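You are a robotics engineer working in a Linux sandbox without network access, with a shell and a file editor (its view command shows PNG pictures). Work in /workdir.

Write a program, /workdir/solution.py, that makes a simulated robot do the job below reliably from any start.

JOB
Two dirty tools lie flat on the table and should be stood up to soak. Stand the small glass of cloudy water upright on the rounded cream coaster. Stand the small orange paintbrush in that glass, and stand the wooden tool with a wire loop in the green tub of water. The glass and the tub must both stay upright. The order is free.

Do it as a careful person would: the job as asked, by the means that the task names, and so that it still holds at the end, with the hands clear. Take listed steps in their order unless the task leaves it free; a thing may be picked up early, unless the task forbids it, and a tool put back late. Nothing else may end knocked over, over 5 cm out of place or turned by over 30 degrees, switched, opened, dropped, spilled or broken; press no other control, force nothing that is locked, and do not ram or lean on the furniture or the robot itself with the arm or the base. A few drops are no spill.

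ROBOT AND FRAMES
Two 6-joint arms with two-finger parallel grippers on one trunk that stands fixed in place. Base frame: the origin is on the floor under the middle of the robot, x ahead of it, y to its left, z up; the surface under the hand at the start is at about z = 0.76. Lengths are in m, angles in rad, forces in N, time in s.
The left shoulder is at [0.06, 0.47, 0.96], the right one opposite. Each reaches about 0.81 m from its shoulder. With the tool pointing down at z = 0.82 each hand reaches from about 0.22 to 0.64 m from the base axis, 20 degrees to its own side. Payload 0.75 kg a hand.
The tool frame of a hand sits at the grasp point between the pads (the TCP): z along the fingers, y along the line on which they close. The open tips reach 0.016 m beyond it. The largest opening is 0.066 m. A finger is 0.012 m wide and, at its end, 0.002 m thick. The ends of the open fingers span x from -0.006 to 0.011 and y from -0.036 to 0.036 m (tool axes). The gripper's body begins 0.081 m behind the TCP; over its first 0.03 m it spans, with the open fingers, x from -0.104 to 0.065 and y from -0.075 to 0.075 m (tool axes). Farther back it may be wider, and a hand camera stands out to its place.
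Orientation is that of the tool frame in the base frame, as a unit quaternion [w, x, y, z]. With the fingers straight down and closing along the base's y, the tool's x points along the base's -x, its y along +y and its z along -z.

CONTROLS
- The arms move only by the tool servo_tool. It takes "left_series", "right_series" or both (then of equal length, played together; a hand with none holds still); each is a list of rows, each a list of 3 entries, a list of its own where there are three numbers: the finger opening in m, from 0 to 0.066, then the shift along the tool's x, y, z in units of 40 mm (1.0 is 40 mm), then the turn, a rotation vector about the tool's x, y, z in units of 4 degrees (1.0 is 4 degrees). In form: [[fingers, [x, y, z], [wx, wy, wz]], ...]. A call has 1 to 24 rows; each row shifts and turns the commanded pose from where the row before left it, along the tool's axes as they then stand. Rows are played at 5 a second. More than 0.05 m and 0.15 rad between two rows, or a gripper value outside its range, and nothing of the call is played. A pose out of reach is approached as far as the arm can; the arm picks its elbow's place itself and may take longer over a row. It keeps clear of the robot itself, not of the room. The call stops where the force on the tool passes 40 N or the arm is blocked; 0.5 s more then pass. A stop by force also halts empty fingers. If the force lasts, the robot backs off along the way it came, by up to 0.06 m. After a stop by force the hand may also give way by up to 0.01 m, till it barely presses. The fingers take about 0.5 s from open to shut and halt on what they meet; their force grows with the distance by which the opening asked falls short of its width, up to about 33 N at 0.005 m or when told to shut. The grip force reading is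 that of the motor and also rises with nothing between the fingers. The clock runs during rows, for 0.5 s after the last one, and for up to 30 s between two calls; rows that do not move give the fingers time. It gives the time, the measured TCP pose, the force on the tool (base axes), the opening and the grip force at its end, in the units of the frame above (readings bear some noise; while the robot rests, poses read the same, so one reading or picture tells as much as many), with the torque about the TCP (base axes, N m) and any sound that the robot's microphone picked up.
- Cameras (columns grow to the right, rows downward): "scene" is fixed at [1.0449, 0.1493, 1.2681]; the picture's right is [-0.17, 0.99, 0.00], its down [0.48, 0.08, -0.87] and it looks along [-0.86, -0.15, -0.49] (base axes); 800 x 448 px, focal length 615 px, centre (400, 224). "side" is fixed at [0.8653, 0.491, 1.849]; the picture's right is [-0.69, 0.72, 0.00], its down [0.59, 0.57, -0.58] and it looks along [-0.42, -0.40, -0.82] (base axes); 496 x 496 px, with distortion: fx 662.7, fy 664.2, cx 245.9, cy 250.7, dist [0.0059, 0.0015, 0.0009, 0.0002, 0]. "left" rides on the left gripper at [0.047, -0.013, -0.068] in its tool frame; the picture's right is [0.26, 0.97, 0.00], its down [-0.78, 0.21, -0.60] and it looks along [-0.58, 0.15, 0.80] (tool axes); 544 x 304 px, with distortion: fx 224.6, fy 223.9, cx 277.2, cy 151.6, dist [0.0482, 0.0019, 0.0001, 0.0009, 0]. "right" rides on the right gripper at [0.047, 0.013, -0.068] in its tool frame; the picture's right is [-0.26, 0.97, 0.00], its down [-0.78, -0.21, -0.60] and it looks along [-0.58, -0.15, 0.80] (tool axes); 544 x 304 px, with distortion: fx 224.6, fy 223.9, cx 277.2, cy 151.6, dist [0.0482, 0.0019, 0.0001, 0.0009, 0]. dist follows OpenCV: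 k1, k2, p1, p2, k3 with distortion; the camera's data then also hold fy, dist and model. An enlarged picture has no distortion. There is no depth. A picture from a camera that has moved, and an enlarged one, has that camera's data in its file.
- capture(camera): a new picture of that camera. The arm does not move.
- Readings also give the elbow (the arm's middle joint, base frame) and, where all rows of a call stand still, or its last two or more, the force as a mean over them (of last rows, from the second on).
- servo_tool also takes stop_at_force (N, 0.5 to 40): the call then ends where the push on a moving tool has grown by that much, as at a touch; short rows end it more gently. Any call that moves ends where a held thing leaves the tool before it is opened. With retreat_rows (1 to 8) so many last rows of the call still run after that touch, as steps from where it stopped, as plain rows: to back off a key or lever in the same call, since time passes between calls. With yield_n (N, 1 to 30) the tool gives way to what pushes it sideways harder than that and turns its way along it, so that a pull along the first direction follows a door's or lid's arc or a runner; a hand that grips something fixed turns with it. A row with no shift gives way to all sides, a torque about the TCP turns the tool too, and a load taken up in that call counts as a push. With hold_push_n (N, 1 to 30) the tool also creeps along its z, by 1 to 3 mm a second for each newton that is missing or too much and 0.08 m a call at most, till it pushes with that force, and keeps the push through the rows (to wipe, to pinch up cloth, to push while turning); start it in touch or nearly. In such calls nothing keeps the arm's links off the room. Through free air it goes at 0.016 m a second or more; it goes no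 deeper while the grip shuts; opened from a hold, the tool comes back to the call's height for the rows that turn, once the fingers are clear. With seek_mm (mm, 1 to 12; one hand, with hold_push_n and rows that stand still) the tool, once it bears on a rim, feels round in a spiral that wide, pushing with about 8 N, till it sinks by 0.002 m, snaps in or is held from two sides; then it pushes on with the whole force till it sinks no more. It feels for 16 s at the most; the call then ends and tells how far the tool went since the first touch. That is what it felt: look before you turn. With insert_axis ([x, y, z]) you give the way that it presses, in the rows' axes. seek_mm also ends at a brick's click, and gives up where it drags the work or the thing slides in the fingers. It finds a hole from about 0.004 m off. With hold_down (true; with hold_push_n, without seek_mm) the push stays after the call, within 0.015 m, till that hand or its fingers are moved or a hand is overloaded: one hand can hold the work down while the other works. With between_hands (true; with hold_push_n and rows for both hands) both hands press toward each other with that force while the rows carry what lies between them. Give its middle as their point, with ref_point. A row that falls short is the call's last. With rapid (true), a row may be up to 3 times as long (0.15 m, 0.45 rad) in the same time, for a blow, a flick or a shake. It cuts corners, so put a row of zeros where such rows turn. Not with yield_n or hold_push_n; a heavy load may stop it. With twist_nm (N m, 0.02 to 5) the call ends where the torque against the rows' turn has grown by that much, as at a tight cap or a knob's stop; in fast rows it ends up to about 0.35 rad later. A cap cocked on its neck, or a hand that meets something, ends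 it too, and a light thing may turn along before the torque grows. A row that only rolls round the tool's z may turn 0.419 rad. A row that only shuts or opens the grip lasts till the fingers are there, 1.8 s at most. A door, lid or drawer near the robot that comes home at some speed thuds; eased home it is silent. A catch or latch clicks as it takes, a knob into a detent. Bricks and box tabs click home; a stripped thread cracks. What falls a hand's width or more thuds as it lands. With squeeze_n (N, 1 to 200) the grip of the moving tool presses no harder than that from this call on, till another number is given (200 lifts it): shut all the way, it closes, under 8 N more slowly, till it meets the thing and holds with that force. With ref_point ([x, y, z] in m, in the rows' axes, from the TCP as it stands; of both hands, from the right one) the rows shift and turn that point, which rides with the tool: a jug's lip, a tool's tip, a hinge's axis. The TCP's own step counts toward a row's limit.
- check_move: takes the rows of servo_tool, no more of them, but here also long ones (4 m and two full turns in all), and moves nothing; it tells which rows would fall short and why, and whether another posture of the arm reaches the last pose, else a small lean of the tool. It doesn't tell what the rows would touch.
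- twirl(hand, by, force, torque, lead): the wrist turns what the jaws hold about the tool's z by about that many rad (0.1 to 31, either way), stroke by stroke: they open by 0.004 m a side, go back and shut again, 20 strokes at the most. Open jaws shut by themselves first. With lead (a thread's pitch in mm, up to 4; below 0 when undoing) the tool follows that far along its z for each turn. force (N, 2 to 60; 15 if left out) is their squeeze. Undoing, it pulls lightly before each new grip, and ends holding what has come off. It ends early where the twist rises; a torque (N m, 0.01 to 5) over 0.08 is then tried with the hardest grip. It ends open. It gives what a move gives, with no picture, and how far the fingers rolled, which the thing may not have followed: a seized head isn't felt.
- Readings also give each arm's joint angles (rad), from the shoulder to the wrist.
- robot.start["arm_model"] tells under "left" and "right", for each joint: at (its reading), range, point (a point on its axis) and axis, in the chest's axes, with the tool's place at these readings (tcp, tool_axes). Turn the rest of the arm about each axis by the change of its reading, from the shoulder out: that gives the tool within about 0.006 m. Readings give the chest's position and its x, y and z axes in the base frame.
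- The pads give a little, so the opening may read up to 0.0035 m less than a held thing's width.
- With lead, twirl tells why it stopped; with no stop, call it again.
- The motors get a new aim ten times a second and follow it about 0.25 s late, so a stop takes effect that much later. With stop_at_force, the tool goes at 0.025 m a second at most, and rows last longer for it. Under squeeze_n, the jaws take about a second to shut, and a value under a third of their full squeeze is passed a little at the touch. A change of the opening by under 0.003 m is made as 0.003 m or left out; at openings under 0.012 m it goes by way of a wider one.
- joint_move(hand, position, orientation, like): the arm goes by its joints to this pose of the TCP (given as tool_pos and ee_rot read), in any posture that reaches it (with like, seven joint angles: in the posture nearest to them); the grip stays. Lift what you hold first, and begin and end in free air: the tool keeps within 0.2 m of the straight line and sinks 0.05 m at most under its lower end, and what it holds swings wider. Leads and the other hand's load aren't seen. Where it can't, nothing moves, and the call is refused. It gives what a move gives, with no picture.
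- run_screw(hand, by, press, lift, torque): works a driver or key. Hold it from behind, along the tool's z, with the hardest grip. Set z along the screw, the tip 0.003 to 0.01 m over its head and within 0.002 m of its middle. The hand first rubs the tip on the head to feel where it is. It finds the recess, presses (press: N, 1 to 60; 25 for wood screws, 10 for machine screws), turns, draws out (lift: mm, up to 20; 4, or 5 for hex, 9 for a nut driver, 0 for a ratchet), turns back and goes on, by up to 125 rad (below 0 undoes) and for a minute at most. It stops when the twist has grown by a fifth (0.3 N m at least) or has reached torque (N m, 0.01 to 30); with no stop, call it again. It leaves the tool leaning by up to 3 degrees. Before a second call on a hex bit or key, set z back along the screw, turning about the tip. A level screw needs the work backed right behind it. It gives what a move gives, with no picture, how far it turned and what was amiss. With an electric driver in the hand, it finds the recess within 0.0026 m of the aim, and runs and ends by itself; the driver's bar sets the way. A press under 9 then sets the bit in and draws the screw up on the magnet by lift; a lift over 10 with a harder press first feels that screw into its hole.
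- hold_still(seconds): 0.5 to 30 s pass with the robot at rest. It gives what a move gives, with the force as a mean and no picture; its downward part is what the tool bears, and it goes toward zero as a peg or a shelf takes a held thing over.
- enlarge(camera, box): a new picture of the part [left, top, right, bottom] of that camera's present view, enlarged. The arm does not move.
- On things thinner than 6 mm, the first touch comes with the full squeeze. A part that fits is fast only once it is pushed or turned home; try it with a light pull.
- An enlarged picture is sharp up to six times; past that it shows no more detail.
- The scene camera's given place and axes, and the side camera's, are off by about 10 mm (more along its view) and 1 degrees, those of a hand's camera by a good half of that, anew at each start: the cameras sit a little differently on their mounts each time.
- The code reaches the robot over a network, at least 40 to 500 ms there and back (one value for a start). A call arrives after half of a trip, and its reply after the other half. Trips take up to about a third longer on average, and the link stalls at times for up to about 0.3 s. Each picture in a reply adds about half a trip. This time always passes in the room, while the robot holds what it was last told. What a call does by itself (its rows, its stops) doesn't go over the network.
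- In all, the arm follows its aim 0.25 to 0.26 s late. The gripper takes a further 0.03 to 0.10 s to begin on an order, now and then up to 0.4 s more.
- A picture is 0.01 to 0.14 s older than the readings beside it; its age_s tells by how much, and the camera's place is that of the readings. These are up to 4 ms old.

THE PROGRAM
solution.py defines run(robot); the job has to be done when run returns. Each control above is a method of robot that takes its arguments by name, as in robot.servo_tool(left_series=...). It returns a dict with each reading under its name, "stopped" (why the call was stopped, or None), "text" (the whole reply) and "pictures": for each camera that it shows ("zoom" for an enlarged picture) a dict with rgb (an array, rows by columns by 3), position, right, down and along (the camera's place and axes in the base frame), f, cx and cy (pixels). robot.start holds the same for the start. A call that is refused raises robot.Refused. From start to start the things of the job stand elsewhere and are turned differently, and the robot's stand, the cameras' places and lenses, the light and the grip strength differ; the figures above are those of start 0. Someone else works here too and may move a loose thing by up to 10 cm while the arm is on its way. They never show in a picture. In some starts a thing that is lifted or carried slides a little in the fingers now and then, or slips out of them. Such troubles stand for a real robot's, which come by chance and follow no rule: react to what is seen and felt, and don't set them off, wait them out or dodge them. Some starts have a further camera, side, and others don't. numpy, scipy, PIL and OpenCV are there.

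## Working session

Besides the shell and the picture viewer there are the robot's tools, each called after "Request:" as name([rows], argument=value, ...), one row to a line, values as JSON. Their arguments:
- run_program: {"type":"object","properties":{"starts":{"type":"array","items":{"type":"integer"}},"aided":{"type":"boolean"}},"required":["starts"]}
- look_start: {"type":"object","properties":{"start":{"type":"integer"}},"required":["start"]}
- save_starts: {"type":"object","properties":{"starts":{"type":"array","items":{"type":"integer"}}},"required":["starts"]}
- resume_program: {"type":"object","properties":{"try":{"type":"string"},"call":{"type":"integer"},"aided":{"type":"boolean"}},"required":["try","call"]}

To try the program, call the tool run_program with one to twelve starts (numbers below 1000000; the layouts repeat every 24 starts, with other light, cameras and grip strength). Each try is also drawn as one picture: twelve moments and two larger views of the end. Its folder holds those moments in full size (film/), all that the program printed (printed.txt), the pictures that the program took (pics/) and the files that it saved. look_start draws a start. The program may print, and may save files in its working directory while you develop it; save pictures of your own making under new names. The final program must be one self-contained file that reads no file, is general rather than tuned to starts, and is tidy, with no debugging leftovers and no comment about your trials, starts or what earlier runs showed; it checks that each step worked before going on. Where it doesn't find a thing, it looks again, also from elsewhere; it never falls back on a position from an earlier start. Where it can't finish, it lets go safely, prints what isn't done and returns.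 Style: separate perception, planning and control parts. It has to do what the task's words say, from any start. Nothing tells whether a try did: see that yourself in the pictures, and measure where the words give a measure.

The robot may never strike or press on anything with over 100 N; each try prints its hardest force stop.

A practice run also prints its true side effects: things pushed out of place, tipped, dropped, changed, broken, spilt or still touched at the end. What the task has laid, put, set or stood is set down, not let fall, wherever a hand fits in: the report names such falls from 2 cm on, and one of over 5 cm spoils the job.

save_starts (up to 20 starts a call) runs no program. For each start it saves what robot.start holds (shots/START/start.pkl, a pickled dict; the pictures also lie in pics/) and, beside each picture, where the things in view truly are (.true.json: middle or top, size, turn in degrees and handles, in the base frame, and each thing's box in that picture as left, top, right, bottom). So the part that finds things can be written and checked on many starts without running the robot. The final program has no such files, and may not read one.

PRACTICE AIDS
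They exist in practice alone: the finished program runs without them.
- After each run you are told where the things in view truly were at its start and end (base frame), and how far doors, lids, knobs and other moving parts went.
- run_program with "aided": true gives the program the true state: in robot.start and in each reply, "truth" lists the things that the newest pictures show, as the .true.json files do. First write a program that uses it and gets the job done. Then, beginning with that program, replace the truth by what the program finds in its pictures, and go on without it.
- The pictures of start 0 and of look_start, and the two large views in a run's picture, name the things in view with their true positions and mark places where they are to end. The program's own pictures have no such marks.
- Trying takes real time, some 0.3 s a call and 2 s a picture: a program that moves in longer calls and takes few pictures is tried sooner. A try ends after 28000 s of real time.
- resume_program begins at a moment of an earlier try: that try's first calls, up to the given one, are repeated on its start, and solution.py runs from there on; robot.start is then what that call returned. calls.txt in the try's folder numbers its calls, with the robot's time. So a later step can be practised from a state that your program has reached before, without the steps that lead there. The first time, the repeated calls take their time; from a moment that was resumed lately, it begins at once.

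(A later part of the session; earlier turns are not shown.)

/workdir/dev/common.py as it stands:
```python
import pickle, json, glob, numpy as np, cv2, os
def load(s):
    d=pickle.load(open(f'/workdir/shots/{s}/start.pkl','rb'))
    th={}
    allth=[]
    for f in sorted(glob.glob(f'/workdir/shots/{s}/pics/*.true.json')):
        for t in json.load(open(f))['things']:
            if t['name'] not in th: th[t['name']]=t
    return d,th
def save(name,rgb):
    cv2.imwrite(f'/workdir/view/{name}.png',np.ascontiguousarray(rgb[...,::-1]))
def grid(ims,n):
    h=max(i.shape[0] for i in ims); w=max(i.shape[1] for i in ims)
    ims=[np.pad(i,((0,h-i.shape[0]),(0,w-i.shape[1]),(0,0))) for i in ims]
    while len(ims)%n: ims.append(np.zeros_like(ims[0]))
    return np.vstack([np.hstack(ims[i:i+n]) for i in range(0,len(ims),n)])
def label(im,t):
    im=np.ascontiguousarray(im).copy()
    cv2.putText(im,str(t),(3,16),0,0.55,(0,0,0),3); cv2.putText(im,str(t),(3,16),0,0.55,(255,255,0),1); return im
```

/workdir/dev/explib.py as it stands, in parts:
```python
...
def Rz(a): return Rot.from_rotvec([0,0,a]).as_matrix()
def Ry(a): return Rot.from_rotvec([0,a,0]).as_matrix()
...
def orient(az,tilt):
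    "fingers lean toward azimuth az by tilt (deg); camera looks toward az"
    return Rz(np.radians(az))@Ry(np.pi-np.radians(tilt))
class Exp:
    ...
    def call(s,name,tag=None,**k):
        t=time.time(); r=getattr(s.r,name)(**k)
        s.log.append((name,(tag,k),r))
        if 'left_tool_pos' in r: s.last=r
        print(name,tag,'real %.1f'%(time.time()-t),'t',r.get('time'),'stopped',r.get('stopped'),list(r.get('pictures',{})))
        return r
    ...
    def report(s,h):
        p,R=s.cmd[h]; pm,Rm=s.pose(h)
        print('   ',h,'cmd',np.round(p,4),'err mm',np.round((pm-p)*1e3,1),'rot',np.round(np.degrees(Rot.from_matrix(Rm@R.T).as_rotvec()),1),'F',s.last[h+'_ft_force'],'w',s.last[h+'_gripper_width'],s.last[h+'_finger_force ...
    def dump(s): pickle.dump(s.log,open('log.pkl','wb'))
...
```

```bash
cd /workdir; ls -R runs/003_start0; head -c 5000 runs/003_start0/printed.txt; cat runs/003_start0/calls.txt | cut -c1-150
```

```text
runs/003_start0:
calls.txt
film
film.png
log.pkl
pics
printed.txt
solution.py

runs/003_start0/film:
00_0s.png
01_0s.png
02_6s.png
03_6s.png
04_6s.png
05_12s.png
06_12s.png
07_19s.png
08_19s.png
09_19s.png
10_19s.png
11_19s.png

runs/003_start0/pics:
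000_left.json
000_left.png
000_right.json
000_right.png
000_scene.json
000_scene.png
000_side.json
000_side.png
001_zoom.json
001_zoom.png
002_zoom.json
002_zoom.png
003_right.json
003_right.png
011_zoom.json
011_zoom.png
014_zoom.json
014_zoom.png
016_zoom.json
016_zoom.png
018_right.json
018_right.png
[{'name': 'small glass', 'centre': [0.574, -0.072, 0.785], 'size': [0.045, 0.044, 0.05], 'yaw': -102.0, 'tilt': 0, 'foot_top_z': [0.76, 0.81]}, {'name': 'round clay coaster', 'centre': [0.3, -0.037, 0.764], 'size': [0.07, 0.07, 0.008], 'yaw': 163.0, 'tilt': 0, 'foot_top_z': [0.76, 0.768]}, {'name': 
['Refused', 'start']
enlarge None real 0.8 t None stopped None ['zoom']
2.24 times; it has an f, cx and cy of its own {'position': array([1.0449, 0.1493, 1.2681]), 'right': array([-0.1719,  0.9851,  0.    ]), 'down': array([ 0.48  ,  0.0838, -0.8733]), 'along': array([-0.8603, -0.1501, -0.4873]), 'f': 1378.6, 'cx': 624.0, 'cy': -13.4, 'age_s': 0.107, 'rgb': (448, 800, 3)} ['stopped', 'text', '2.24 times; it has an f, cx and cy of its own', 'truth', 'pictures']
enlarge None real 0.5 t None stopped None ['zoom']
{'position': array([ 0.2783, -0.1276,  1.0796]), 'right': array([ 0.2553,  0.9669, -0.0096]), 'down': array([ 0.7802, -0.2   ,  0.5926]), 'along': array([ 0.571 , -0.1587, -0.8054]), 'f': 231.2, 'cx': 274.9, 'cy': 153.1, 'age_s': 0.104, 'rgb': (307, 544, 3)}
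capture None real 0.5 t None stopped None ['right']
taken ['stopped', 'text', 'taken', 'truth', 'pictures']
check_move None real 0.4 t None stopped None []
{'stopped': None, 'text': 'right hand would fall short: row 1 (row 1: the arm is stretched; short by 0.45 m and 0.017 rad; no clear posture reaches the last pose from here)', 'right hand would fall short': 'row 1 (row 1: the arm is stretched; short by 0.45 m and 0.017 rad; no clear posture reaches the last pose from here)', 'truth': [{'name': 'small glass', 'centre': [0.574, -0.072, 0.785], 'size': [0.045, 0.044, 0.05], 'yaw': -102.0, 'tilt': 0, 'foot_top_z': [0.76, 0.81]}, {'name': 'round clay coaster', 'centre': [0.3, -0.037, 0.764], 'size': [0.07, 0.07, 0.008], 'yaw': 163.0, 'tilt': 0, 'foot_top_z': [0.76, 0.768]}, {'name': 'small paintbrush', 'centre': [0.458, -0.107, 0.762], 'size': [0.087, 0.006, 0.005], 'yaw': 39.0, 'tilt': 0, 'foot_top_z': [0.76, 0.765]}, {'name': 'wire loop tool', 'centre': [0.341, -0.2, 0.766], 'size': [0.144, 0.014, 0.012], 'yaw': -19.0, 'tilt': 0, 'foot_top_z': [0.76, 0.772]}, {'name': 'clay reclaim tub', 'centre': [0.551, 0.215, 0.793], 'size': [0.09, 0.088, 0.065], 'yaw': 170.0, 'tilt': 0, 'foot_top_z': [0.76, 0.825]}, {'name': 'clear plastic film', 'centre': [0.388, 0.201, 0.773], 'corners': [[0.486, 0.248, 0.76], [0.304, 0.271, 0.76], [0.291, 0.151, 0.76], [0.472, 0.131, 0.76]], 'top_z': 0.78, 'own_corners': [[0.304, 0.271, 0.76], [0.291, 0.151, 0.76], [0.472, 0.131, 0.76], [0.486, 0.248, 0.76]], 'lies_open': 0.99}, {'name': 'clear parts tray', 'centre': [0.386, 0.195, 0.769], 'size': [0.104, 0.101, 0.017], 'yaw': -90.0, 'tilt': 0, 'foot_top_z': [0.76, 0.777]}, {'name': 'instruction leaflet', 'centre': [0.377, 0.189, 0.76], 'corners': [[0.466, 0.132, 0.76], [0.446, 0.27, 0.76], [0.288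, 0.247, 0.76], [0.308, 0.109, 0.76]], 'top_z': 0.76, 'own_corners': [[0.288, 0.247, 0.76], [0.308, 0.109, 0.76], [0.466, 0.132, 0.76], [0.446, 0.27, 0.76]], 'lies_open': 1.0}, {'name': 'lid', 'centre': [0.672, 0.209, 0.88], 'size': [0.045, 0.045, 0.019], 'yaw': -96.0, 'tilt': 0, 'foot_top_z': [0.87, 0.889]}, {'name': 'used paper towel', 'centre': [0.344, 0.397, 0.765], 'corners': [[0.392, 0.366, 0.763], [0.347, 0.454, 0.764], [0.296, 0.427, 0.763], [0.342, 0.34, 0.765]], 'top_z': 0.767, 'own_corners': [[0.296, 0.427, 0.763], [0.342, 0.34, 0.765], [0.392, 0.366, 0.763], [0.347, 0.454, 0.764]], 'lies_open': 1.0}, {'name': 'used paper towel', 'centre': [0.335, 0.421, 0.77], 'corners': [[0.379, 0.359, 0.771], [0.317, 0.497, 0.771], [0.29, 0.483, 0.769], [0.352, 0.345, 0.768]], 'top_z': 0.774, 'own_corners': [[0.29, 0.483, 0.769], [0.352, 0.345, 0.768], [0.379, 0.359, 0.771], [0.317, 0.497, 0.771]], 'lies_open': 0.9}, {'name': 'vitamin bottle', 'centre': [0.672, 0.209, 0.823], 'size': [0.067, 0.067, 0.126], 'yaw': -96.0, 'tilt': 0, 'foot_top_z': [0.76, 0.886]}, {'name': 'clay mould tube', 'centre': [0.521, 0.395, 0.784], 'size': [0.043, 0.042, 0.042], 'yaw': -90.0, 'tilt': 0, 'foot_top_z': [0.763, 0.805]}, {'name': 'vase shaping guide', 'centre': [0.366, 0.467, 0.767], 'size': [0.026, 0.083, 0.009], 'yaw': -90.0, 'tilt': 0, 'foot_top_z': [0.763, 0.772]}, {'name': 'wheel speed dial', 'centre': [0.412, 0.481, 0.799], 'handles': [[0.412, 0.479, 0.799]], 'moves': 'turns', 'axis': [-0.07, 1.0, 0.0], 'pivot': [0.412, 0.484, 0.799], 'now': 0.0, 'shut_open': [0.0, 180.0]}, {'name': 'cardboard box', 'centre': [0.426, 0.486, 0.801], 'size': [0.305, 0.297, 0.082], 'yaw': -71.0, 'tilt': 0, 'foot_top_z': [0.76, 0.842]}], 'pictures': {}}
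check_move None real 0.2 t None stopped None []
{'stopped': None, 'text': "right hand would fall short: row 1 (row 1: the arm would meet the robot's body; short by 0.057 m and 0.0 rad; no clear posture reaches the last pose from here)", 'right hand would fall short': "row 1 (row 1: the arm would meet the robot's body; short by 0.057 m and 0.0 rad; no clear posture reaches1 0.1 s enlarge
2 0.4 s enlarge
3 0.7 s capture
4 1.0 s check_move
5 1.1 s check_move
6 4.0 s servo_tool
7 5.9 s servo_tool
8 7.6 s hold_still
9 9.1 s servo_tool
10 9.2 s enlarge
11 12.2 s servo_tool
12 12.4 s enlarge
13 14.8 s servo_tool
14 14.9 s enlarge
15 16.9 s joint_move
16 17.1 s capture
17 19.1 s servo_tool
```

```bash
cd /workdir/dev; python3 -c "
from common import *
p='../runs/003_start0/pics/'
save('t',grid([label(cv2.imread(p+n+'.png')[...,::-1],n) for n in ['001_zoom','011_zoom','014_zoom','016_zoom','018_right','002_zoom']],2))
"; grep -h -A3 "^time: 4.0" ../runs/003_start0/printed.txt | head; python3 - <<'E'
import pickle
log=pickle.load(open('/workdir/runs/003_start0/log.pkl','rb'))
for n,k,r in log:
    if n=='servo_tool': print(r['text']); break
E
```

```text
time: 4.0
left_tool_pos: [0.3548, 0.3484, 1.0963]
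left_ee_rot: [-0.005, 0.0, 1.0, -0.003]
left_ft_force: [11.1, -5.5, 4.1]
time: 4.0
left_tool_pos: [0.3548, 0.3484, 1.0963]
left_ee_rot: [-0.005, 0.0, 1.0, -0.003]
left_ft_force: [11.1, -5.5, 4.1]
left_torque: [-0.08, -0.37, 0.05]
left_gripper_width: 0.066
left_finger_force: 0.1
left_joint angles: [0.386, -0.124, 0.0, 1.59, 0.009, 1.684, 0.386]
left_elbow: [0.0799, 0.4619, 1.2649]
right_tool_pos: [0.3252, -0.1412, 1.0106]
right_ee_rot: [-0.004, 0.0, 1.0, -0.004]
right_ft_force: [4.0, 5.3, 3.1]
right_torque: [-0.26, 0.12, 0.0]
right_gripper_width: 0.066
right_finger_force: 0.0
right_joint angles: [0.892, 0.229, 0.0, 1.436, 0.0, 1.489, 0.892]
right_elbow: [0.1392, -0.3719, 1.239]
left joints allow a turn about the tool's z of: [3.316, -2.618]
chest position: [-0.0, 0.0001, 0.9601]
chest axes: [[1.0, 0.0, 0.0], [0.0, 1.0, 0.0], [0.0, 0.0, 1.0]]
```

View /workdir/view/t.png

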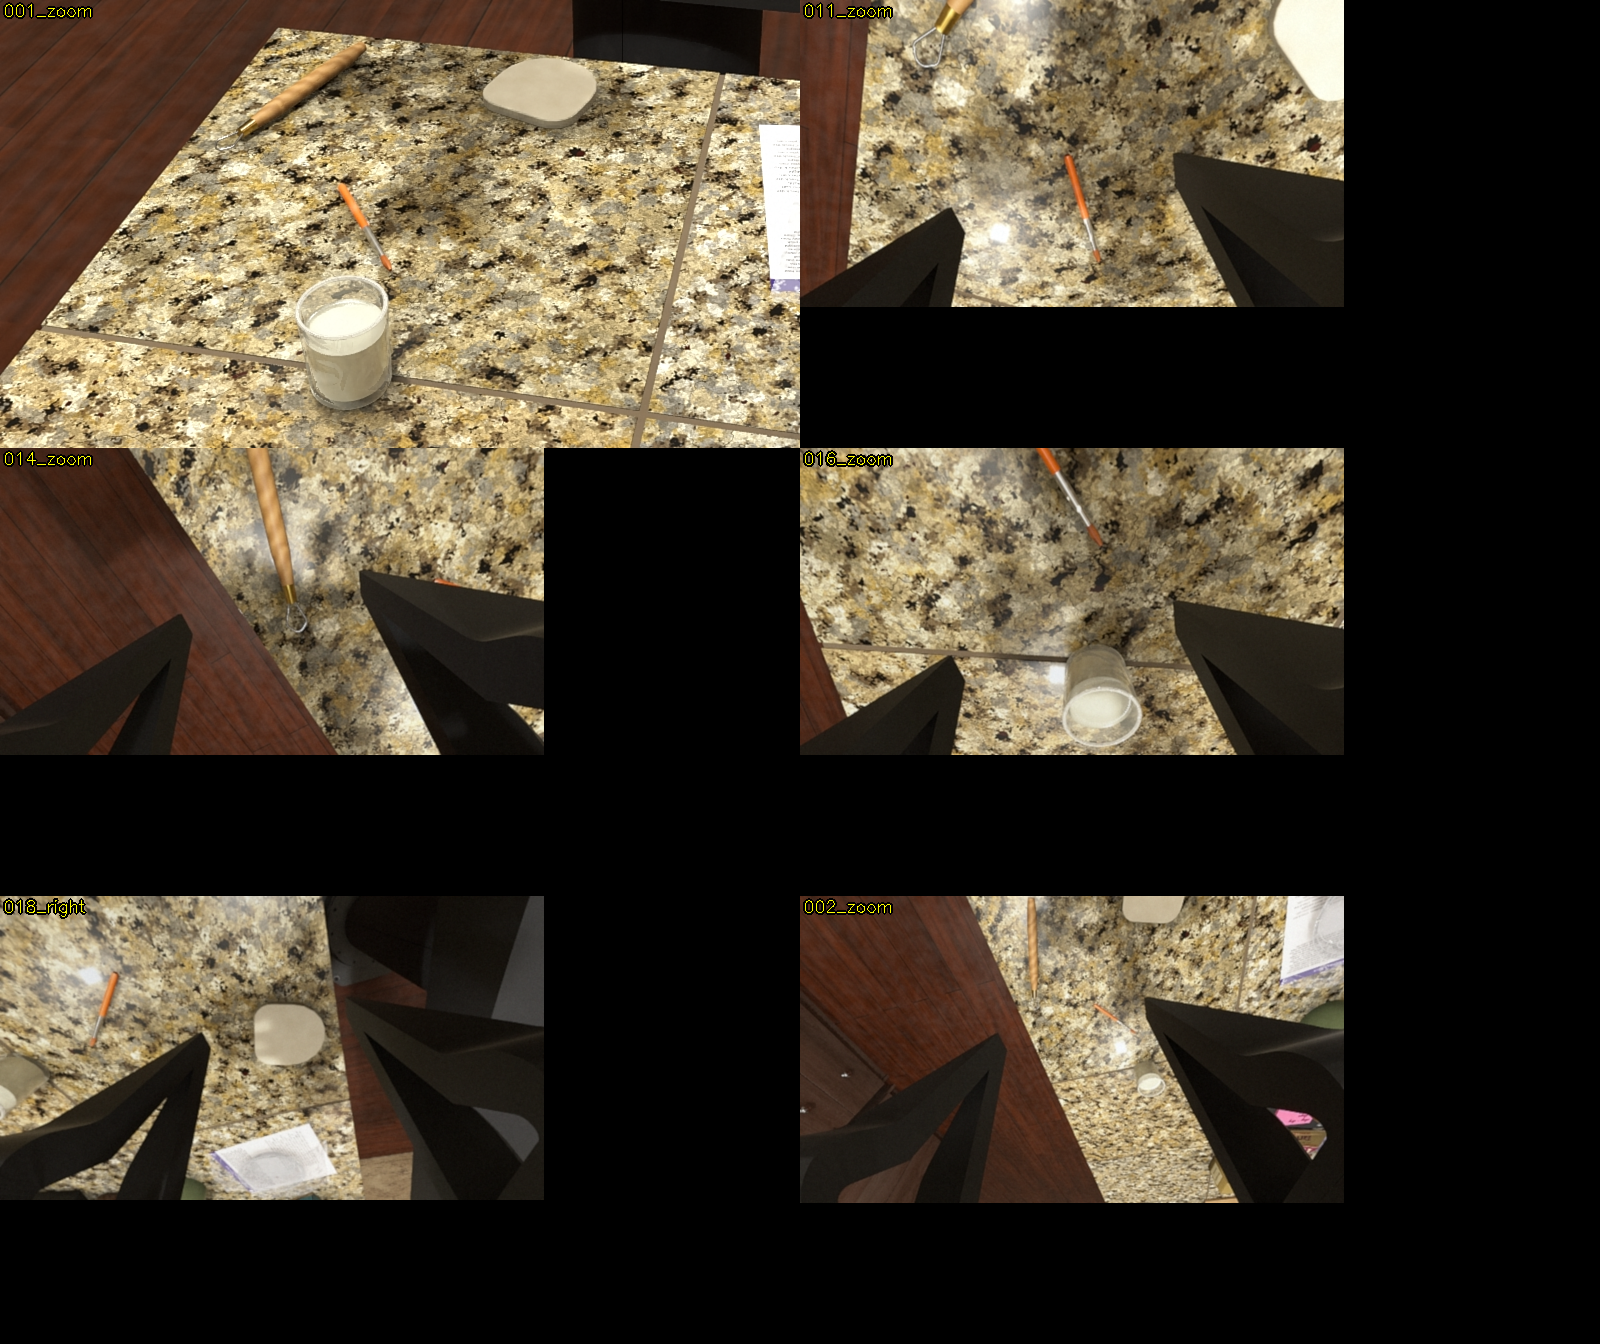

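```bash
cd /workdir; cat >> dev/explib.py <<'E'
SH={'left':np.array([0.06,0.47,0.96]),'right':np.array([0.06,-0.47,0.96])}
def ik(h,p,R):
    s=1 if h=='right' else -1
    w=np.array(p)-0.2*R[:,2]-SH[h]; psi=np.arctan2(w[1],w[0]); r=np.hypot(w[0],w[1]); a,b=0.30594,0.3
    c=(w@w-a*a-b*b)/(2*a*b)
    if c>0.93: return None
    g=np.arccos(c); u=np.arctan2(r,w[2])-np.arctan2(b*np.sin(g),a+b*np.cos(g))
    M=(Rz(psi)@Ry(u+g)).T@R
    q=np.array([s*psi,u-0.1974,0,g+0.1974,s*np.arctan2(M[1,2],M[0,2]),np.arccos(M[2,2]),s*np.arctan2(M[2,1],-M[2,0])])
    if q[1]>1.15 or abs(q[4])>1.7 or not 0.25<q[5]<2.1 or abs(q[6])>2.85: return None
    return q
def path_ok(h,a,b):
    return all(ik(h,(a+(b-a)*t)[:3],orient(*(a+(b-a)*t)[3:])) is not None for t in np.linspace(0,1,15))
def go5(e,h,a,b,step=0.025,astep=6,tag=None,**k):
    a=np.array(a,float);b=np.array(b,float)
    n=max(1,int(np.ceil(max(np.linalg.norm(b[:3]-a[:3])/step,np.linalg.norm(b[3:]-a[3:])/astep))))
    rows=[]
    for i in range(1,n+1):
        c=a+(b-a)*i/n
        rows+=e.rows(h,c[:3],orient(*c[3:]),step=0.04,astep=0.14); e.cmd[h]=(c[:3],orient(*c[3:]))
    for i in range(0,len(rows),24):
        r=e.call('servo_tool',tag,**{h+'_series':rows[i:i+24]},**k)
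    e.log.append(('cmd',h,{'pose':b}))
    e.report(h); return r
E
cat > dev/e2.py <<'E'
def run(robot):
    e=Exp(robot); rng=np.random.default_rng(int(abs(robot.start['left_tool_pos'][0])*1e4))
    cur={h:np.r_[e.cmd[h][0],0,0] for h in SH}
    def go(h,b,**k):
        r=go5(e,h,cur[h],b,**k); cur[h]=np.array(b,float); return r
    park={'left':[0.3,0.36,1.1,0,0],'right':[0.3,-0.42,1.1,0,0]}
    for h in SH: go(h,park[h])
    for cam in ('scene','side'):
        if cam not in robot.start['pictures']: continue
        P=robot.start['pictures'][cam]; H,W=P['rgb'].shape[:2]
        e.call('capture',('static',cam),camera=cam)
        for x in (0.32,0.55):
            for y in (-0.18,0.08):
                pts=np.array([[x+i*0.13,y+j*0.15,0.76] for i in(-1,1) for j in (-1,1)])-P['position']
                u=P['cx']+P['f']*(pts@P['right'])/(pts@P['along']); v=P['cy']+P['f']*(pts@P['down'])/(pts@P['along'])
                box=[int(max(u.min(),0)),int(max(v.min(),0)),int(min(u.max(),W)),int(min(v.max(),H))]
                if box[2]-box[0]>20 and box[3]-box[1]>20: e.call('enlarge',('static',cam),camera=cam,box=box)
    for h,s in(('right',-1),('left',1)):
        y0=-0.14 if h=='right' else 0.08
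        go(h,[0.32,y0,0.98,0,0])
        for o in (0.066,0.045,0.025,0.012,0.0):
            e.open[h]=o; e.call('servo_tool',**{h+'_series':[[o,[0,0,0],[0,0,0]]]*3})
            e.call('capture',('fingers',h),camera=h)
            e.call('enlarge',('fingers',h),camera=h,box=[172,60,382,180])
        for pose in ([0.26,y0,1.04,0,-12],[0.36,y0,1.02,0,-5],[0.44,y0,1.02,0,8]):
            go(h,pose); e.call('hold_still',seconds=0.5)
            e.call('capture',('survey',h),camera=h)
            for box in ([30,0,290,146],[254,0,514,146]):
                e.call('enlarge',('survey',h),camera=h,box=box)
        e.open[h]=0.03
        n=0
        while n<14:
            b=np.array([rng.uniform(0.3,0.56),rng.uniform(-0.2,0.05) if h=='right' else rng.uniform(-0.05,0.15),rng.uniform(0.9,0.94),rng.uniform(-110,110)-s*45,rng.uniform(-25,45)])
            if not path_ok(h,cur[h],b): continue
            go(h,b); e.call('hold_still',seconds=0.5); e.call('capture',('rand',h),camera=h); n+=1
        go(h,[0.35,y0,1.02,0,0]); go(h,park[h])
    e.dump()
E
cat dev/explib.py dev/e2.py | sed 's/^        print(name,tag.*/        if r.get("stopped"): print(name,tag,r["stopped"])/' > solution.py
```

```text
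(no output)
```

Request:
run_program(starts=[0,2,4], aided=true)

```text
start 0: the program ran to its end; ended at 192 s after 162 calls; force stops 0; side effects: none; picture: runs/004_start0/film.png
truly, at the start (base frame, m): small glass middle [0.574, -0.072, 0.785], turned -102.0 degrees; round clay coaster middle [0.3, -0.037, 0.764], turned 163.0 degrees; small paintbrush middle [0.458, -0.107, 0.762], turned 39.0 degrees; wire loop tool middle [0.341, -0.2, 0.766], turned -19.0 degrees; clay reclaim tub middle [0.551, 0.215, 0.793], turned 170.0 degrees; clear plastic film middle [0.388, 0.201, 0.773], its own corners [[0.304, 0.271, 0.76], [0.291, 0.151, 0.76], [0.472, 0.131, 0.76], [0.486, 0.248, 0.76]], 99% lying open; clear parts tray middle [0.386, 0.195, 0.769], turned -90.0 degrees; instruction leaflet middle [0.377, 0.189, 0.76], its own corners [[0.288, 0.247, 0.76], [0.308, 0.109, 0.76], [0.466, 0.132, 0.76], [0.446, 0.27, 0.76]], 100% lying open; lid middle [0.672, 0.209, 0.88], turned -96.0 degrees; used paper towel middle [0.344, 0.397, 0.765], its own corners [[0.296, 0.427, 0.763], [0.342, 0.34, 0.765], [0.392, 0.366, 0.763], [0.347, 0.454, 0.764]], 100% lying open; used paper towel middle [0.335, 0.421, 0.77], its own corners [[0.29, 0.483, 0.769], [0.352, 0.345, 0.768], [0.379, 0.359, 0.771], [0.317, 0.497, 0.771]], 90% lying open; vitamin bottle middle [0.672, 0.209, 0.823], turned -96.0 degrees; clay mould tube middle [0.521, 0.395, 0.784], turned -90.0 degrees; vase shaping guide middle [0.366, 0.467, 0.767], turned -90.0 degrees; wheel speed dial middle [0.412, 0.481, 0.799], turned to 0.0 degrees (shut 0.0, open 180.0); cardboard box middle [0.426, 0.486, 0.801], turned -71.0 degrees
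truly, at the end (base frame, m): small glass middle [0.574, -0.072, 0.785], turned -102.0 degrees; round clay coaster middle [0.3, -0.037, 0.764], turned 163.0 degrees; small paintbrush middle [0.458, -0.107, 0.762], turned 39.0 degrees; wire loop tool middle [0.341, -0.2, 0.766], turned -19.0 degrees; clay reclaim tub middle [0.551, 0.215, 0.793], turned 170.0 degrees; wheel head middle [0.408, 0.546, 0.841], turned -90.0 degrees; used paper towel middle [0.335, 0.421, 0.77], its own corners [[0.29, 0.483, 0.769], [0.352, 0.345, 0.768], [0.379, 0.359, 0.771], [0.317, 0.497, 0.771]], 90% lying open; used paper towel middle [0.344, 0.397, 0.765], its own corners [[0.296, 0.427, 0.763], [0.342, 0.34, 0.765], [0.392, 0.366, 0.763], [0.347, 0.454, 0.764]], 100% lying open; wheel speed dial middle [0.412, 0.481, 0.799], turned to 0.0 degrees (shut 0.0, open 180.0); splash pan middle [0.408, 0.546, 0.827], turned -79.0 degrees; vase shaping guide middle [0.366, 0.467, 0.767], turned -90.0 degrees; cardboard box middle [0.426, 0.486, 0.801], turned -71.0 degrees; bowl shaping guide middle [0.381, 0.481, 0.767], turned -90.0 degrees; mini pottery wheel middle [0.408, 0.546, 0.796], turned -79.0 degrees; smeared foil scrap middle [0.291, 0.529, 0.764], its own corners [[0.269, 0.557, 0.763], [0.275, 0.497, 0.763], [0.313, 0.501, 0.763], [0.307, 0.561, 0.763]], 100% lying open; clear plastic film middle [0.388, 0.201, 0.773], its own corners [[0.304, 0.271, 0.76], [0.291, 0.151, 0.76], [0.472, 0.131, 0.76], [0.486, 0.248, 0.76]], 99% lying open
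truly, parts that move: wheel speed dial turns from 0 (shut) to 180 (open) degrees: 0 at the start, 0 to 0 on the way, 0 at the end; wheel spindle turns from 0 (shut) to 360 (open) degrees: -0 at the start, -0 to -0 on the way, -0 at the end
 -7.4, 1.1] w 0.0299 0.1
    right cmd [ 0.35 -0.14  1.02] err mm [ 1.9  4.3 -6.8] rot [-0.5  0.2  0.5] F [12.2, 13.7, 2.4] w 0.0299 0.2
    right cmd [ 0.3  -0.42  1.1 ] err mm [ 2.3 -1.6 -1.8] rot [0.7 0.  0.2] F [9.4, 3.2, 5.0] w 0.0299 0.1
    left cmd [0.32 0.08 0.98] err mm [1.7 4.3 4.6] rot [-0.3 -0.1  0.2] F [-9.4, 14.7, -5.4] w 0.066 0.1
    left cmd [0.26 0.08 1.04] err mm [  3.3   1.8 -11.1] rot [1.5 0.4 0.2] F [-0.1, -0.7, -7.7] w 0.0 25.1
    left cmd [0.36 0.08 1.02] err mm [-3.2  0.3  4.5] rot [-0.3  0.   0. ] F [-13.4, 16.1, -8.2] w 0.0 25.8
    left cmd [0.44 0.08 1.02] err mm [-3.5 -0.2  5.1] rot [-0.1  0.5 -0. ] F [-16.9, 17.9, -7.4] w 0.0 25.6
    left cmd [0.4269 0.0383 0.9158] err mm [-0.6 -0.7  7.5] rot [-0.4 -0.4  0.3] F [2.1, -3.4, 5.8] w 0.0299 0.0
    left cmd [0.312  0.0682 0.9152] err mm [ -0.2   1.4 -11. ] rot [1.1 0.6 0.8] F [10.5, -16.6, -0.7] w 0.0299 0.2
    left cmd [0.313  0.0935 0.929 ] err mm [-1.  -0.6 -7.2] rot [ 0.9  0.7 -0.3] F [9.9, -12.8, -1.6] w 0.0299 0.0
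    left cmd [0.4365 0.0289 0.9138] err mm [-2.2  0.8  4.1] rot [-0.3 -0.2 -0.3] F [-13.1, 18.6, -3.0] w 0.0299 0.0
    left cmd [0.446  0.0735 0.938 ] err mm [-1.1 -0.9 -6.5] rot [ 0.4  0.5 -0.2] F [1.1, -1.7, -1.7] w 0.0299 0.1
    left cmd [0.3532 0.1074 0.9353] err mm [ -0.    1.2 -11.2] rot [0.9 1.  0.5] F [14.1, -15.9, 0.2] w 0.0299 0.1
    left cmd [0.419  0.1176 0.9098] err mm [-3.1  1.5  2.7] rot [ 0.1 -0.3  0.2] F [-13.9, 9.2, -1.9] w 0.0299 0.0
    left cmd [0.3621 0.043  0.9217] err mm [-0.8  2.8  3.3] rot [-0.3  0.  -0.2] F [-12.4, 15.9, -3.0] w 0.0299 0.0
    left cmd [ 0.326  -0.0466  0.9024] err mm [-2.5  0.6 -6.6] rot [ 0.9  0.3 -0.4] F [6.2, -10.7, 0.5] w 0.0299 0.1
    left cmd [0.507  0.1485 0.9178] err mm [-3.6  0.1  3.3] rot [-0.3 -0.1 -0.4] F [-17.3, 10.6, -2.6] w 0.0299 0.0
    left cmd [0.4476 0.042  0.9214] err mm [ 3.1  2.6 -3.1] rot [ 0.4  0.2 -0.1] F [13.4, -9.7, 3.8] w 0.0299 0.2
    left cmd [0.5016 0.1342 0.9245] err mm [ -1.1  -1.9 -13.2] rot [1.2 1.4 0.3] F [12.9, -15.0, -2.2] w 0.0299 0.1
    left cmd [0.3884 0.1371 0.9137] err mm [ 2.2  1.5 -9.6] rot [ 0.8  0.3 -0. ] F [10.5, -11.9, -5.0] w 0.0299 0.1
    left cmd [ 0.4771 -0.0354  0.9056] err mm [0.2 2.4 1.7] rot [0.2 0.3 0.2] F [-13.2, 23.0, -1.5] w 0.0299 0.1
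    left cmd [0.35 0.08 1.02] err mm [  0.2  -4.2 -11.9] rot [1.1 0.2 0. ] F [12.5, -17.3, 3.8] w 0.0299 0.0
    left cmd [0.3  0.36 1.1 ] err mm [ 3.3  1.  -0.8] rot [-0.1  0.1 -0. ] F [9.6, -4.9, 5.0] w 0.0299 0.1

start 2: the program ran to its end; ended at 200 s after 167 calls; force stops 0; side effects: none; picture: runs/004_start2/film.png
truly, at the start (base frame, m): small glass middle [0.353, -0.03, 0.785], turned -176.0 degrees; round clay coaster middle [0.384, 0.115, 0.764], turned 74.0 degrees; small paintbrush middle [0.47, -0.054, 0.762], turned -160.0 degrees; wire loop tool middle [0.321, -0.136, 0.766], turned 44.0 degrees; clay reclaim tub middle [0.565, 0.049, 0.793], turned -130.0 degrees; clear plastic film middle [0.338, 0.251, 0.773], its own corners [[0.254, 0.321, 0.76], [0.241, 0.201, 0.76], [0.422, 0.181, 0.76], [0.436, 0.298, 0.76]], 99% lying open; clear parts tray middle [0.336, 0.245, 0.769], turned -90.0 degrees; instruction leaflet middle [0.327, 0.239, 0.76], its own corners [[0.238, 0.297, 0.76], [0.258, 0.159, 0.76], [0.416, 0.182, 0.76], [0.396, 0.32, 0.76]], 100% lying open; lid middle [0.622, 0.259, 0.88], turned -96.0 degrees; vitamin bottle middle [0.622, 0.259, 0.823], turned -96.0 degrees; used paper towel middle [0.294, 0.447, 0.765], its own corners [[0.246, 0.478, 0.763], [0.291, 0.39, 0.765], [0.342, 0.416, 0.763], [0.297, 0.504, 0.764]], 100% lying open; clay mould tube middle [0.471, 0.445, 0.784], turned -90.0 degrees; used paper towel middle [0.284, 0.471, 0.77], its own corners [[0.239, 0.533, 0.769], [0.302, 0.395, 0.768], [0.329, 0.409, 0.771], [0.266, 0.547, 0.771]], 90% lying open
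truly, at the end (base frame, m): small glass middle [0.353, -0.03, 0.785], turned -176.0 degrees; round clay coaster middle [0.384, 0.115, 0.764], turned 74.0 degrees; small paintbrush middle [0.47, -0.054, 0.762], turned -160.0 degrees; wire loop tool middle [0.321, -0.136, 0.766], turned 44.0 degrees; clay reclaim tub middle [0.565, 0.049, 0.793], turned -130.0 degrees; clear plastic film middle [0.338, 0.251, 0.773], its own corners [[0.254, 0.321, 0.76], [0.241, 0.201, 0.76], [0.422, 0.181, 0.76], [0.436, 0.298, 0.76]], 99% lying open; wheel head middle [0.358, 0.596, 0.841], turned -90.0 degrees; wheel speed dial middle [0.362, 0.531, 0.799], turned to 0.0 degrees (shut 0.0, open 180.0); clear parts tray middle [0.336, 0.245, 0.769], turned -90.0 degrees; instruction leaflet middle [0.327, 0.239, 0.76], its own corners [[0.238, 0.297, 0.76], [0.258, 0.159, 0.76], [0.416, 0.182, 0.76], [0.396, 0.32, 0.76]], 100% lying open; cardboard box middle [0.376, 0.536, 0.801], turned -71.0 degrees; splash pan middle [0.358, 0.596, 0.827], turned -79.0 degrees; torn foil strip middle [0.544, 0.512, 0.832], turned -90.0 degrees; mini pottery wheel middle [0.358, 0.596, 0.796], turned -79.0 degrees; clay press cap middle [0.546, 0.533, 0.848], turned -71.0 degrees; lid middle [0.622, 0.259, 0.88], turned -96.0 degrees
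truly, parts that move: wheel speed dial turns from 0 (shut) to 180 (open) degrees: 0 at the start, 0 to 0 on the way, 0 at the end
.1  0.2] F [-11.8, -27.1, -5.5] w 0.03 0.1
    right cmd [ 0.35 -0.14  1.02] err mm [  1.8   2.5 -10.1] rot [-0.7  0.7 -0.1] F [11.1, 13.9, 1.2] w 0.03 0.1
    right cmd [ 0.3  -0.42  1.1 ] err mm [ 2.7  1.5 -1.7] rot [0.3 0.3 0.1] F [11.3, 2.8, 6.1] w 0.03 0.0
    left cmd [0.32 0.08 0.98] err mm [-1.   3.   2.7] rot [-0.2 -0.1 -0.1] F [-10.0, 15.1, -5.2] w 0.066 0.2
    left cmd [0.26 0.08 1.04] err mm [  3.3  -0.6 -14.9] rot [ 1.6  0.7 -0.2] F [0.4, 0.6, -8.6] w 0.0 22.4
    left cmd [0.36 0.08 1.02] err mm [-2.   2.4  3.5] rot [0.  0.2 0. ] F [-15.6, 18.0, -8.7] w 0.0 22.6
    left cmd [0.44 0.08 1.02] err mm [-2.2  2.1  2.7] rot [-0.1  0.4  0.1] F [-10.8, 11.4, -3.6] w 0.0 22.9
    left cmd [ 0.4541 -0.0347  0.9169] err mm [1.4 0.5 7.3] rot [-0.4  0.4  0.2] F [3.2, -4.0, 6.4] w 0.03 0.0
    left cmd [0.4613 0.1015 0.9392] err mm [-1.5 -0.4  3.5] rot [-0.5  0.1  0.2] F [-25.3, 17.9, -6.0] w 0.03 0.1
    left cmd [0.4099 0.0939 0.9155] err mm [ -0.6   1.  -14.3] rot [ 1.   1.5 -0.5] F [19.0, -16.5, -0.4] w 0.03 0.0
    left cmd [0.4992 0.1337 0.9089] err mm [ -1.3   1.1 -15.5] rot [0.9 1.7 0.3] F [14.5, -14.8, -4.4] w 0.03 0.1
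    left cmd [0.4771 0.09   0.932 ] err mm [-2.9  1.   3.1] rot [-0.3 -0.1  0.2] F [-16.3, 11.5, -2.2] w 0.03 0.0
    left cmd [ 0.4928 -0.0229  0.912 ] err mm [-0.8  1.5  2.7] rot [-0.  -0.   0.1] F [-21.0, 21.5, -4.2] w 0.03 0.0
    left cmd [0.4887 0.1119 0.9003] err mm [ -2.   -1.4 -15.9] rot [ 0.8  1.2 -0.6] F [17.7, -17.9, -2.3] w 0.03 0.2
    left cmd [0.3804 0.0856 0.9125] err mm [ -0.7   1.2 -13.4] rot [ 1.   1.2 -0.7] F [14.5, -14.4, -0.8] w 0.03 0.0
    left cmd [0.3567 0.0361 0.9263] err mm [ -1.2   0.9 -10.6] rot [ 1.3  0.8 -0.2] F [11.0, -13.5, -4.9] w 0.03 0.1
    left cmd [0.4328 0.112  0.9219] err mm [-2.4  0.8  3.3] rot [-0.3  0.2  0.7] F [-15.9, 10.3, -1.6] w 0.03 0.1
    left cmd [0.3085 0.1332 0.9235] err mm [-0.9  2.4 -6.7] rot [0.9 0.4 0. ] F [-3.1, 5.8, -6.2] w 0.03 0.0
    left cmd [0.4585 0.0614 0.9284] err mm [-2.5  1.8  1.2] rot [0.3 0.5 0.2] F [-13.7, 13.0, -1.0] w 0.03 0.0
    left cmd [0.3035 0.0228 0.926 ] err mm [1.6 0.5 2.1] rot [ 0.3 -0.2 -0.3] F [-1.6, 6.0, -0.9] w 0.03 0.0
    left cmd [0.4429 0.1046 0.9081] err mm [ -2.8  -0.5 -14.1] rot [1.1 1.3 0.5] F [9.7, -16.6, -3.9] w 0.03 0.1
    left cmd [0.35 0.08 1.02] err mm [-0.7  1.6  2.4] rot [-0.  -0.3  0.1] F [-13.3, 15.9, -8.0] w 0.03 0.1
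    left cmd [0.3  0.36 1.1 ] err mm [ 1.  -1.6 -0.3] rot [-0.2  0.3  0.1] F [11.4, -5.3, 6.0] w 0.03 0.0

start 4: the program ran to its end; ended at 223 s after 166 calls; force stops 0; side effects: none; picture: runs/004_start4/film.png
truly, at the start (base frame, m): small glass middle [0.507, -0.033, 0.785], turned 37.0 degrees; round clay coaster middle [0.283, 0.115, 0.764], turned -163.0 degrees; small paintbrush middle [0.399, -0.163, 0.762], turned -57.0 degrees; wire loop tool middle [0.296, -0.121, 0.766], turned 49.0 degrees; clay reclaim tub middle [0.554, 0.142, 0.793], turned 179.0 degrees; clear plastic film middle [0.338, 0.251, 0.773], its own corners [[0.254, 0.321, 0.76], [0.241, 0.201, 0.76], [0.422, 0.181, 0.76], [0.436, 0.298, 0.76]], 99% lying open; clear parts tray middle [0.336, 0.245, 0.769], turned -90.0 degrees; instruction leaflet middle [0.327, 0.239, 0.76], its own corners [[0.238, 0.297, 0.76], [0.258, 0.159, 0.76], [0.416, 0.182, 0.76], [0.396, 0.32, 0.76]], 100% lying open; lid middle [0.622, 0.259, 0.88], turned -96.0 degrees
truly, at the end (base frame, m): small glass middle [0.507, -0.033, 0.785], turned 37.0 degrees; round clay coaster middle [0.283, 0.115, 0.764], turned -163.0 degrees; small paintbrush middle [0.399, -0.163, 0.762], turned -57.0 degrees; wire loop tool middle [0.296, -0.121, 0.766], turned 49.0 degrees; clay reclaim tub middle [0.554, 0.142, 0.793], turned 179.0 degrees; clear plastic film middle [0.338, 0.251, 0.773], its own corners [[0.254, 0.321, 0.76], [0.241, 0.201, 0.76], [0.422, 0.181, 0.76], [0.436, 0.298, 0.76]], 99% lying open; wheel speed dial middle [0.362, 0.531, 0.799], turned to 0.0 degrees (shut 0.0, open 180.0); wheel head middle [0.358, 0.596, 0.841], turned -90.0 degrees; clear parts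 tray middle [0.336, 0.245, 0.769], turned -90.0 degrees; instruction leaflet middle [0.327, 0.239, 0.76], its own corners [[0.238, 0.297, 0.76], [0.258, 0.159, 0.76], [0.416, 0.182, 0.76], [0.396, 0.32, 0.76]], 100% lying open; cardboard box middle [0.376, 0.536, 0.801], turned -71.0 degrees; splash pan middle [0.358, 0.596, 0.827], turned -79.0 degrees; torn foil strip middle [0.544, 0.512, 0.832], turned -90.0 degrees; mini pottery wheel middle [0.358, 0.596, 0.796], turned -79.0 degrees; clay press cap middle [0.546, 0.533, 0.848], turned -71.0 degrees; lid middle [0.622, 0.259, 0.88], turned -96.0 degrees
truly, parts that move: wheel speed dial turns from 0 (shut) to 180 (open) degrees: 0 at the start, 0 to 0 on the way, 0 at the end; tea light carton lid turns from 0 (shut) to 170 (open) degrees: -0 at the start, -0 to -0 on the way, -0 at the end
 ] rot [-0.2 -0.5  0.1] F [-12.2, -19.1, -2.7] w 0.03 0.0
    right cmd [ 0.35 -0.14  1.02] err mm [ 1.7  3.7 -8.7] rot [-0.6  0.5  0.3] F [12.3, 15.5, 1.7] w 0.03 0.3
    right cmd [ 0.3  -0.42  1.1 ] err mm [ 0.6  1.6 -0.7] rot [0.6 0.3 0. ] F [11.5, 3.5, 6.7] w 0.03 0.0
    left cmd [0.32 0.08 0.98] err mm [-0.7  2.8  3.6] rot [-0.3  0.1  0.2] F [-9.5, 13.6, -4.1] w 0.066 0.1
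    left cmd [0.26 0.08 1.04] err mm [  1.3   0.2 -12.3] rot [1.4 0.4 0.2] F [0.1, 0.0, -8.0] w 0.0 21.0
    left cmd [0.36 0.08 1.02] err mm [-2.7  1.   3.4] rot [-0.3  0.3  0.2] F [-14.4, 16.6, -7.9] w 0.0 21.3
    left cmd [0.44 0.08 1.02] err mm [-4.3 -0.9  3.3] rot [ 0.   0.7 -0.1] F [-17.1, 17.2, -8.2] w 0.0 21.4
    left cmd [ 0.3259 -0.0241  0.918 ] err mm [ 1.6  3.  -9.4] rot [1.2 0.4 0.5] F [8.9, -16.7, 0.8] w 0.03 0.1
    left cmd [0.3052 0.1325 0.9004] err mm [-1.5 -0.7 -5.2] rot [ 0.7  0.7 -0.1] F [6.3, -11.5, -3.4] w 0.03 0.0
    left cmd [0.3259 0.0543 0.9252] err mm [-1.3  2.5  3.8] rot [-0.1  0.3  0.7] F [-3.3, 8.8, 0.9] w 0.03 0.1
    left cmd [0.4108 0.1471 0.9081] err mm [ -3.2  -2.  -11.3] rot [ 0.7  1.8 -0.5] F [15.7, -13.9, -1.2] w 0.03 0.0
    left cmd [0.3355 0.0202 0.9068] err mm [-0.2  2.6  3.2] rot [-0.1 -0.2  0.1] F [-13.2, 16.0, -1.6] w 0.03 0.1
    left cmd [0.4803 0.1285 0.9366] err mm [ -2.4  -0.2 -14.3] rot [1.  1.4 0.2] F [14.9, -12.4, -0.6] w 0.03 0.0
    left cmd [0.3638 0.063  0.9032] err mm [0.2 2.  3.3] rot [ 0.  -0.1 -0.2] F [-8.8, 16.0, -2.2] w 0.03 0.1
    left cmd [0.4386 0.0128 0.9005] err mm [-3.5  1.2  3.2] rot [-0.   0.1  0. ] F [-12.4, 11.9, 0.2] w 0.03 0.0
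    left cmd [0.4145 0.1157 0.9185] err mm [-2.4 -0.4 -1. ] rot [-0.2  0.4 -0.7] F [-4.9, 5.0, -2.4] w 0.03 0.1
    left cmd [0.3974 0.0712 0.9397] err mm [-1.4  2.9  1.3] rot [0.  0.4 0.7] F [-9.4, 13.4, -2.9] w 0.03 0.1
    left cmd [0.4129 0.0836 0.9307] err mm [ -1.2   2.  -14.3] rot [ 0.9  1.6 -0.1] F [13.0, -13.8, -1.3] w 0.03 0.0
    left cmd [0.5572 0.0344 0.9135] err mm [-2.4  2.2  2.1] rot [-0.2  0.8 -0.3] F [-17.7, 21.5, -2.1] w 0.03 0.0
    left cmd [0.3832 0.1299 0.9115] err mm [ 1.2 -0.3 -8.3] rot [ 0.9  0.9 -0.1] F [9.2, -12.7, -4.3] w 0.03 0.0
    left cmd [0.4963 0.1027 0.9   ] err mm [-2.7 -0.9  2.2] rot [-0.   0.2 -0.4] F [-23.3, 16.1, -3.0] w 0.03 0.1
    left cmd [0.35 0.08 1.02] err mm [  2.6  -1.1 -11.6] rot [0.7 1.4 0.3] F [13.8, -17.6, 3.9] w 0.03 0.0
    left cmd [0.3  0.36 1.1 ] err mm [ 1.1 -3.6 -1.5] rot [-0.3  0.3  0.2] F [10.2, -5.1, 5.6] w 0.03 0.0
```

```bash
cd /workdir/dev; cat > a1.py <<'E'
from explib import *
np.set_printoptions(precision=1,suppress=True,linewidth=150)
for s in (0,2,4):
  log=pickle.load(open(f'../runs/004_start{s}/log.pkl','rb'))
  for H in('right','left'):
    prev=None; rows=[]
    for i,(n,k,r) in enumerate(log):
        if n=='cmd' and k==H:
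            b=r['pose']; q=ik(H,b[:3],orient(*b[3:])); qm=np.array(log[i-1][2][H+'_joint angles'])
            if prev is not None and q is not None:
                c=b+(prev-b)*0.15; q0=ik(H,c[:3],orient(*c[3:]))
                if q0 is not None: rows.append((q-q0,qm-q))
            prev=b
    d=np.array([r[0] for r in rows]); e=np.array([r[1] for r in rows])*1e3
    print(s,H,' | '.join('q%d +:%5.1f±%3.1f -:%5.1f±%3.1f'%(j+1,e[d[:,j]>.005,j].mean(),e[d[:,j]>.005,j].std(),e[d[:,j]<-.005,j].mean(),e[d[:,j]<-.005,j].std()) for j in (0,1,3,4,5,6)))
E
python3 a1.py; python3 -c "
from common import *
log=pickle.load(open('../runs/004_start2/log.pkl','rb'))
ims=[label(list(r['pictures'].values())[0]['rgb'],n) for n,k,r in log if n in('capture','enlarge') and k[0] in (('survey','right'),)]
ims+=[label(list(r['pictures'].values())[0]['rgb'],n) for n,k,r in log if n in('capture','enlarge') and k[0] in (('fingers','right'),)][4:]
save('t',grid(ims,3))"
```

```text
0 right q1 +: -2.4±1.5 -:  0.8±6.2 | q2 +: -9.9±9.6 -: 23.9±8.5 | q4 +: -8.8±4.1 -: 10.6±7.6 | q5 +: -3.3±4.2 -:  8.0±3.6 | q6 +: -4.2±6.6 -:  4.8±4.7 | q7 +: -5.8±3.2 -:  1.3±7.1
0 left q1 +: -4.6±2.1 -:  2.1±4.3 | q2 +: -9.0±9.3 -: 21.7±7.3 | q4 +: -6.3±6.9 -:  9.1±12.1 | q5 +: -4.4±4.0 -:  5.4±3.3 | q6 +: -4.1±4.3 -:  9.1±7.9 | q7 +: -4.0±3.2 -:  2.2±6.6
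2 right q1 +: -2.0±1.2 -:  0.3±2.3 | q2 +: -7.2±8.5 -: 22.8±5.8 | q4 +: -5.8±4.7 -:  7.6±5.3 | q5 +: -1.3±4.7 -:  5.9±3.7 | q6 +: -2.7±3.9 -:  9.5±5.7 | q7 +: -5.7±2.3 -:  1.1±3.6
2 left q1 +: -2.3±1.6 -:  0.2±1.4 | q2 +: -7.0±6.8 -: 24.3±11.3 | q4 +: -8.2±4.5 -:  8.3±4.3 | q5 +: -2.9±6.1 -:  8.0±5.5 | q6 +: -2.3±3.8 -:  9.8±5.0 | q7 +: -7.6±4.3 -:  2.8±4.4
4 right q1 +: -0.0±3.5 -:  3.1±2.4 | q2 +: -9.5±7.7 -: 22.3±9.4 | q4 +:-10.7±4.3 -:  9.2±8.2 | q5 +: -7.5±5.5 -:  2.9±4.3 | q6 +: -4.6±4.6 -:  8.4±5.2 | q7 +: -2.7±5.3 -:  2.9±3.1
4 left q1 +: -3.4±2.2 -:  2.9±1.7 | q2 +: -6.0±9.8 -: 21.5±10.8 | q4 +: -6.8±5.0 -:  6.9±7.2 | q5 +:  1.2±5.2 -: 10.3±3.5 | q6 +: -0.1±4.3 -:  9.1±4.9 | q7 +: -7.0±4.3 -:  3.3±5.1
```

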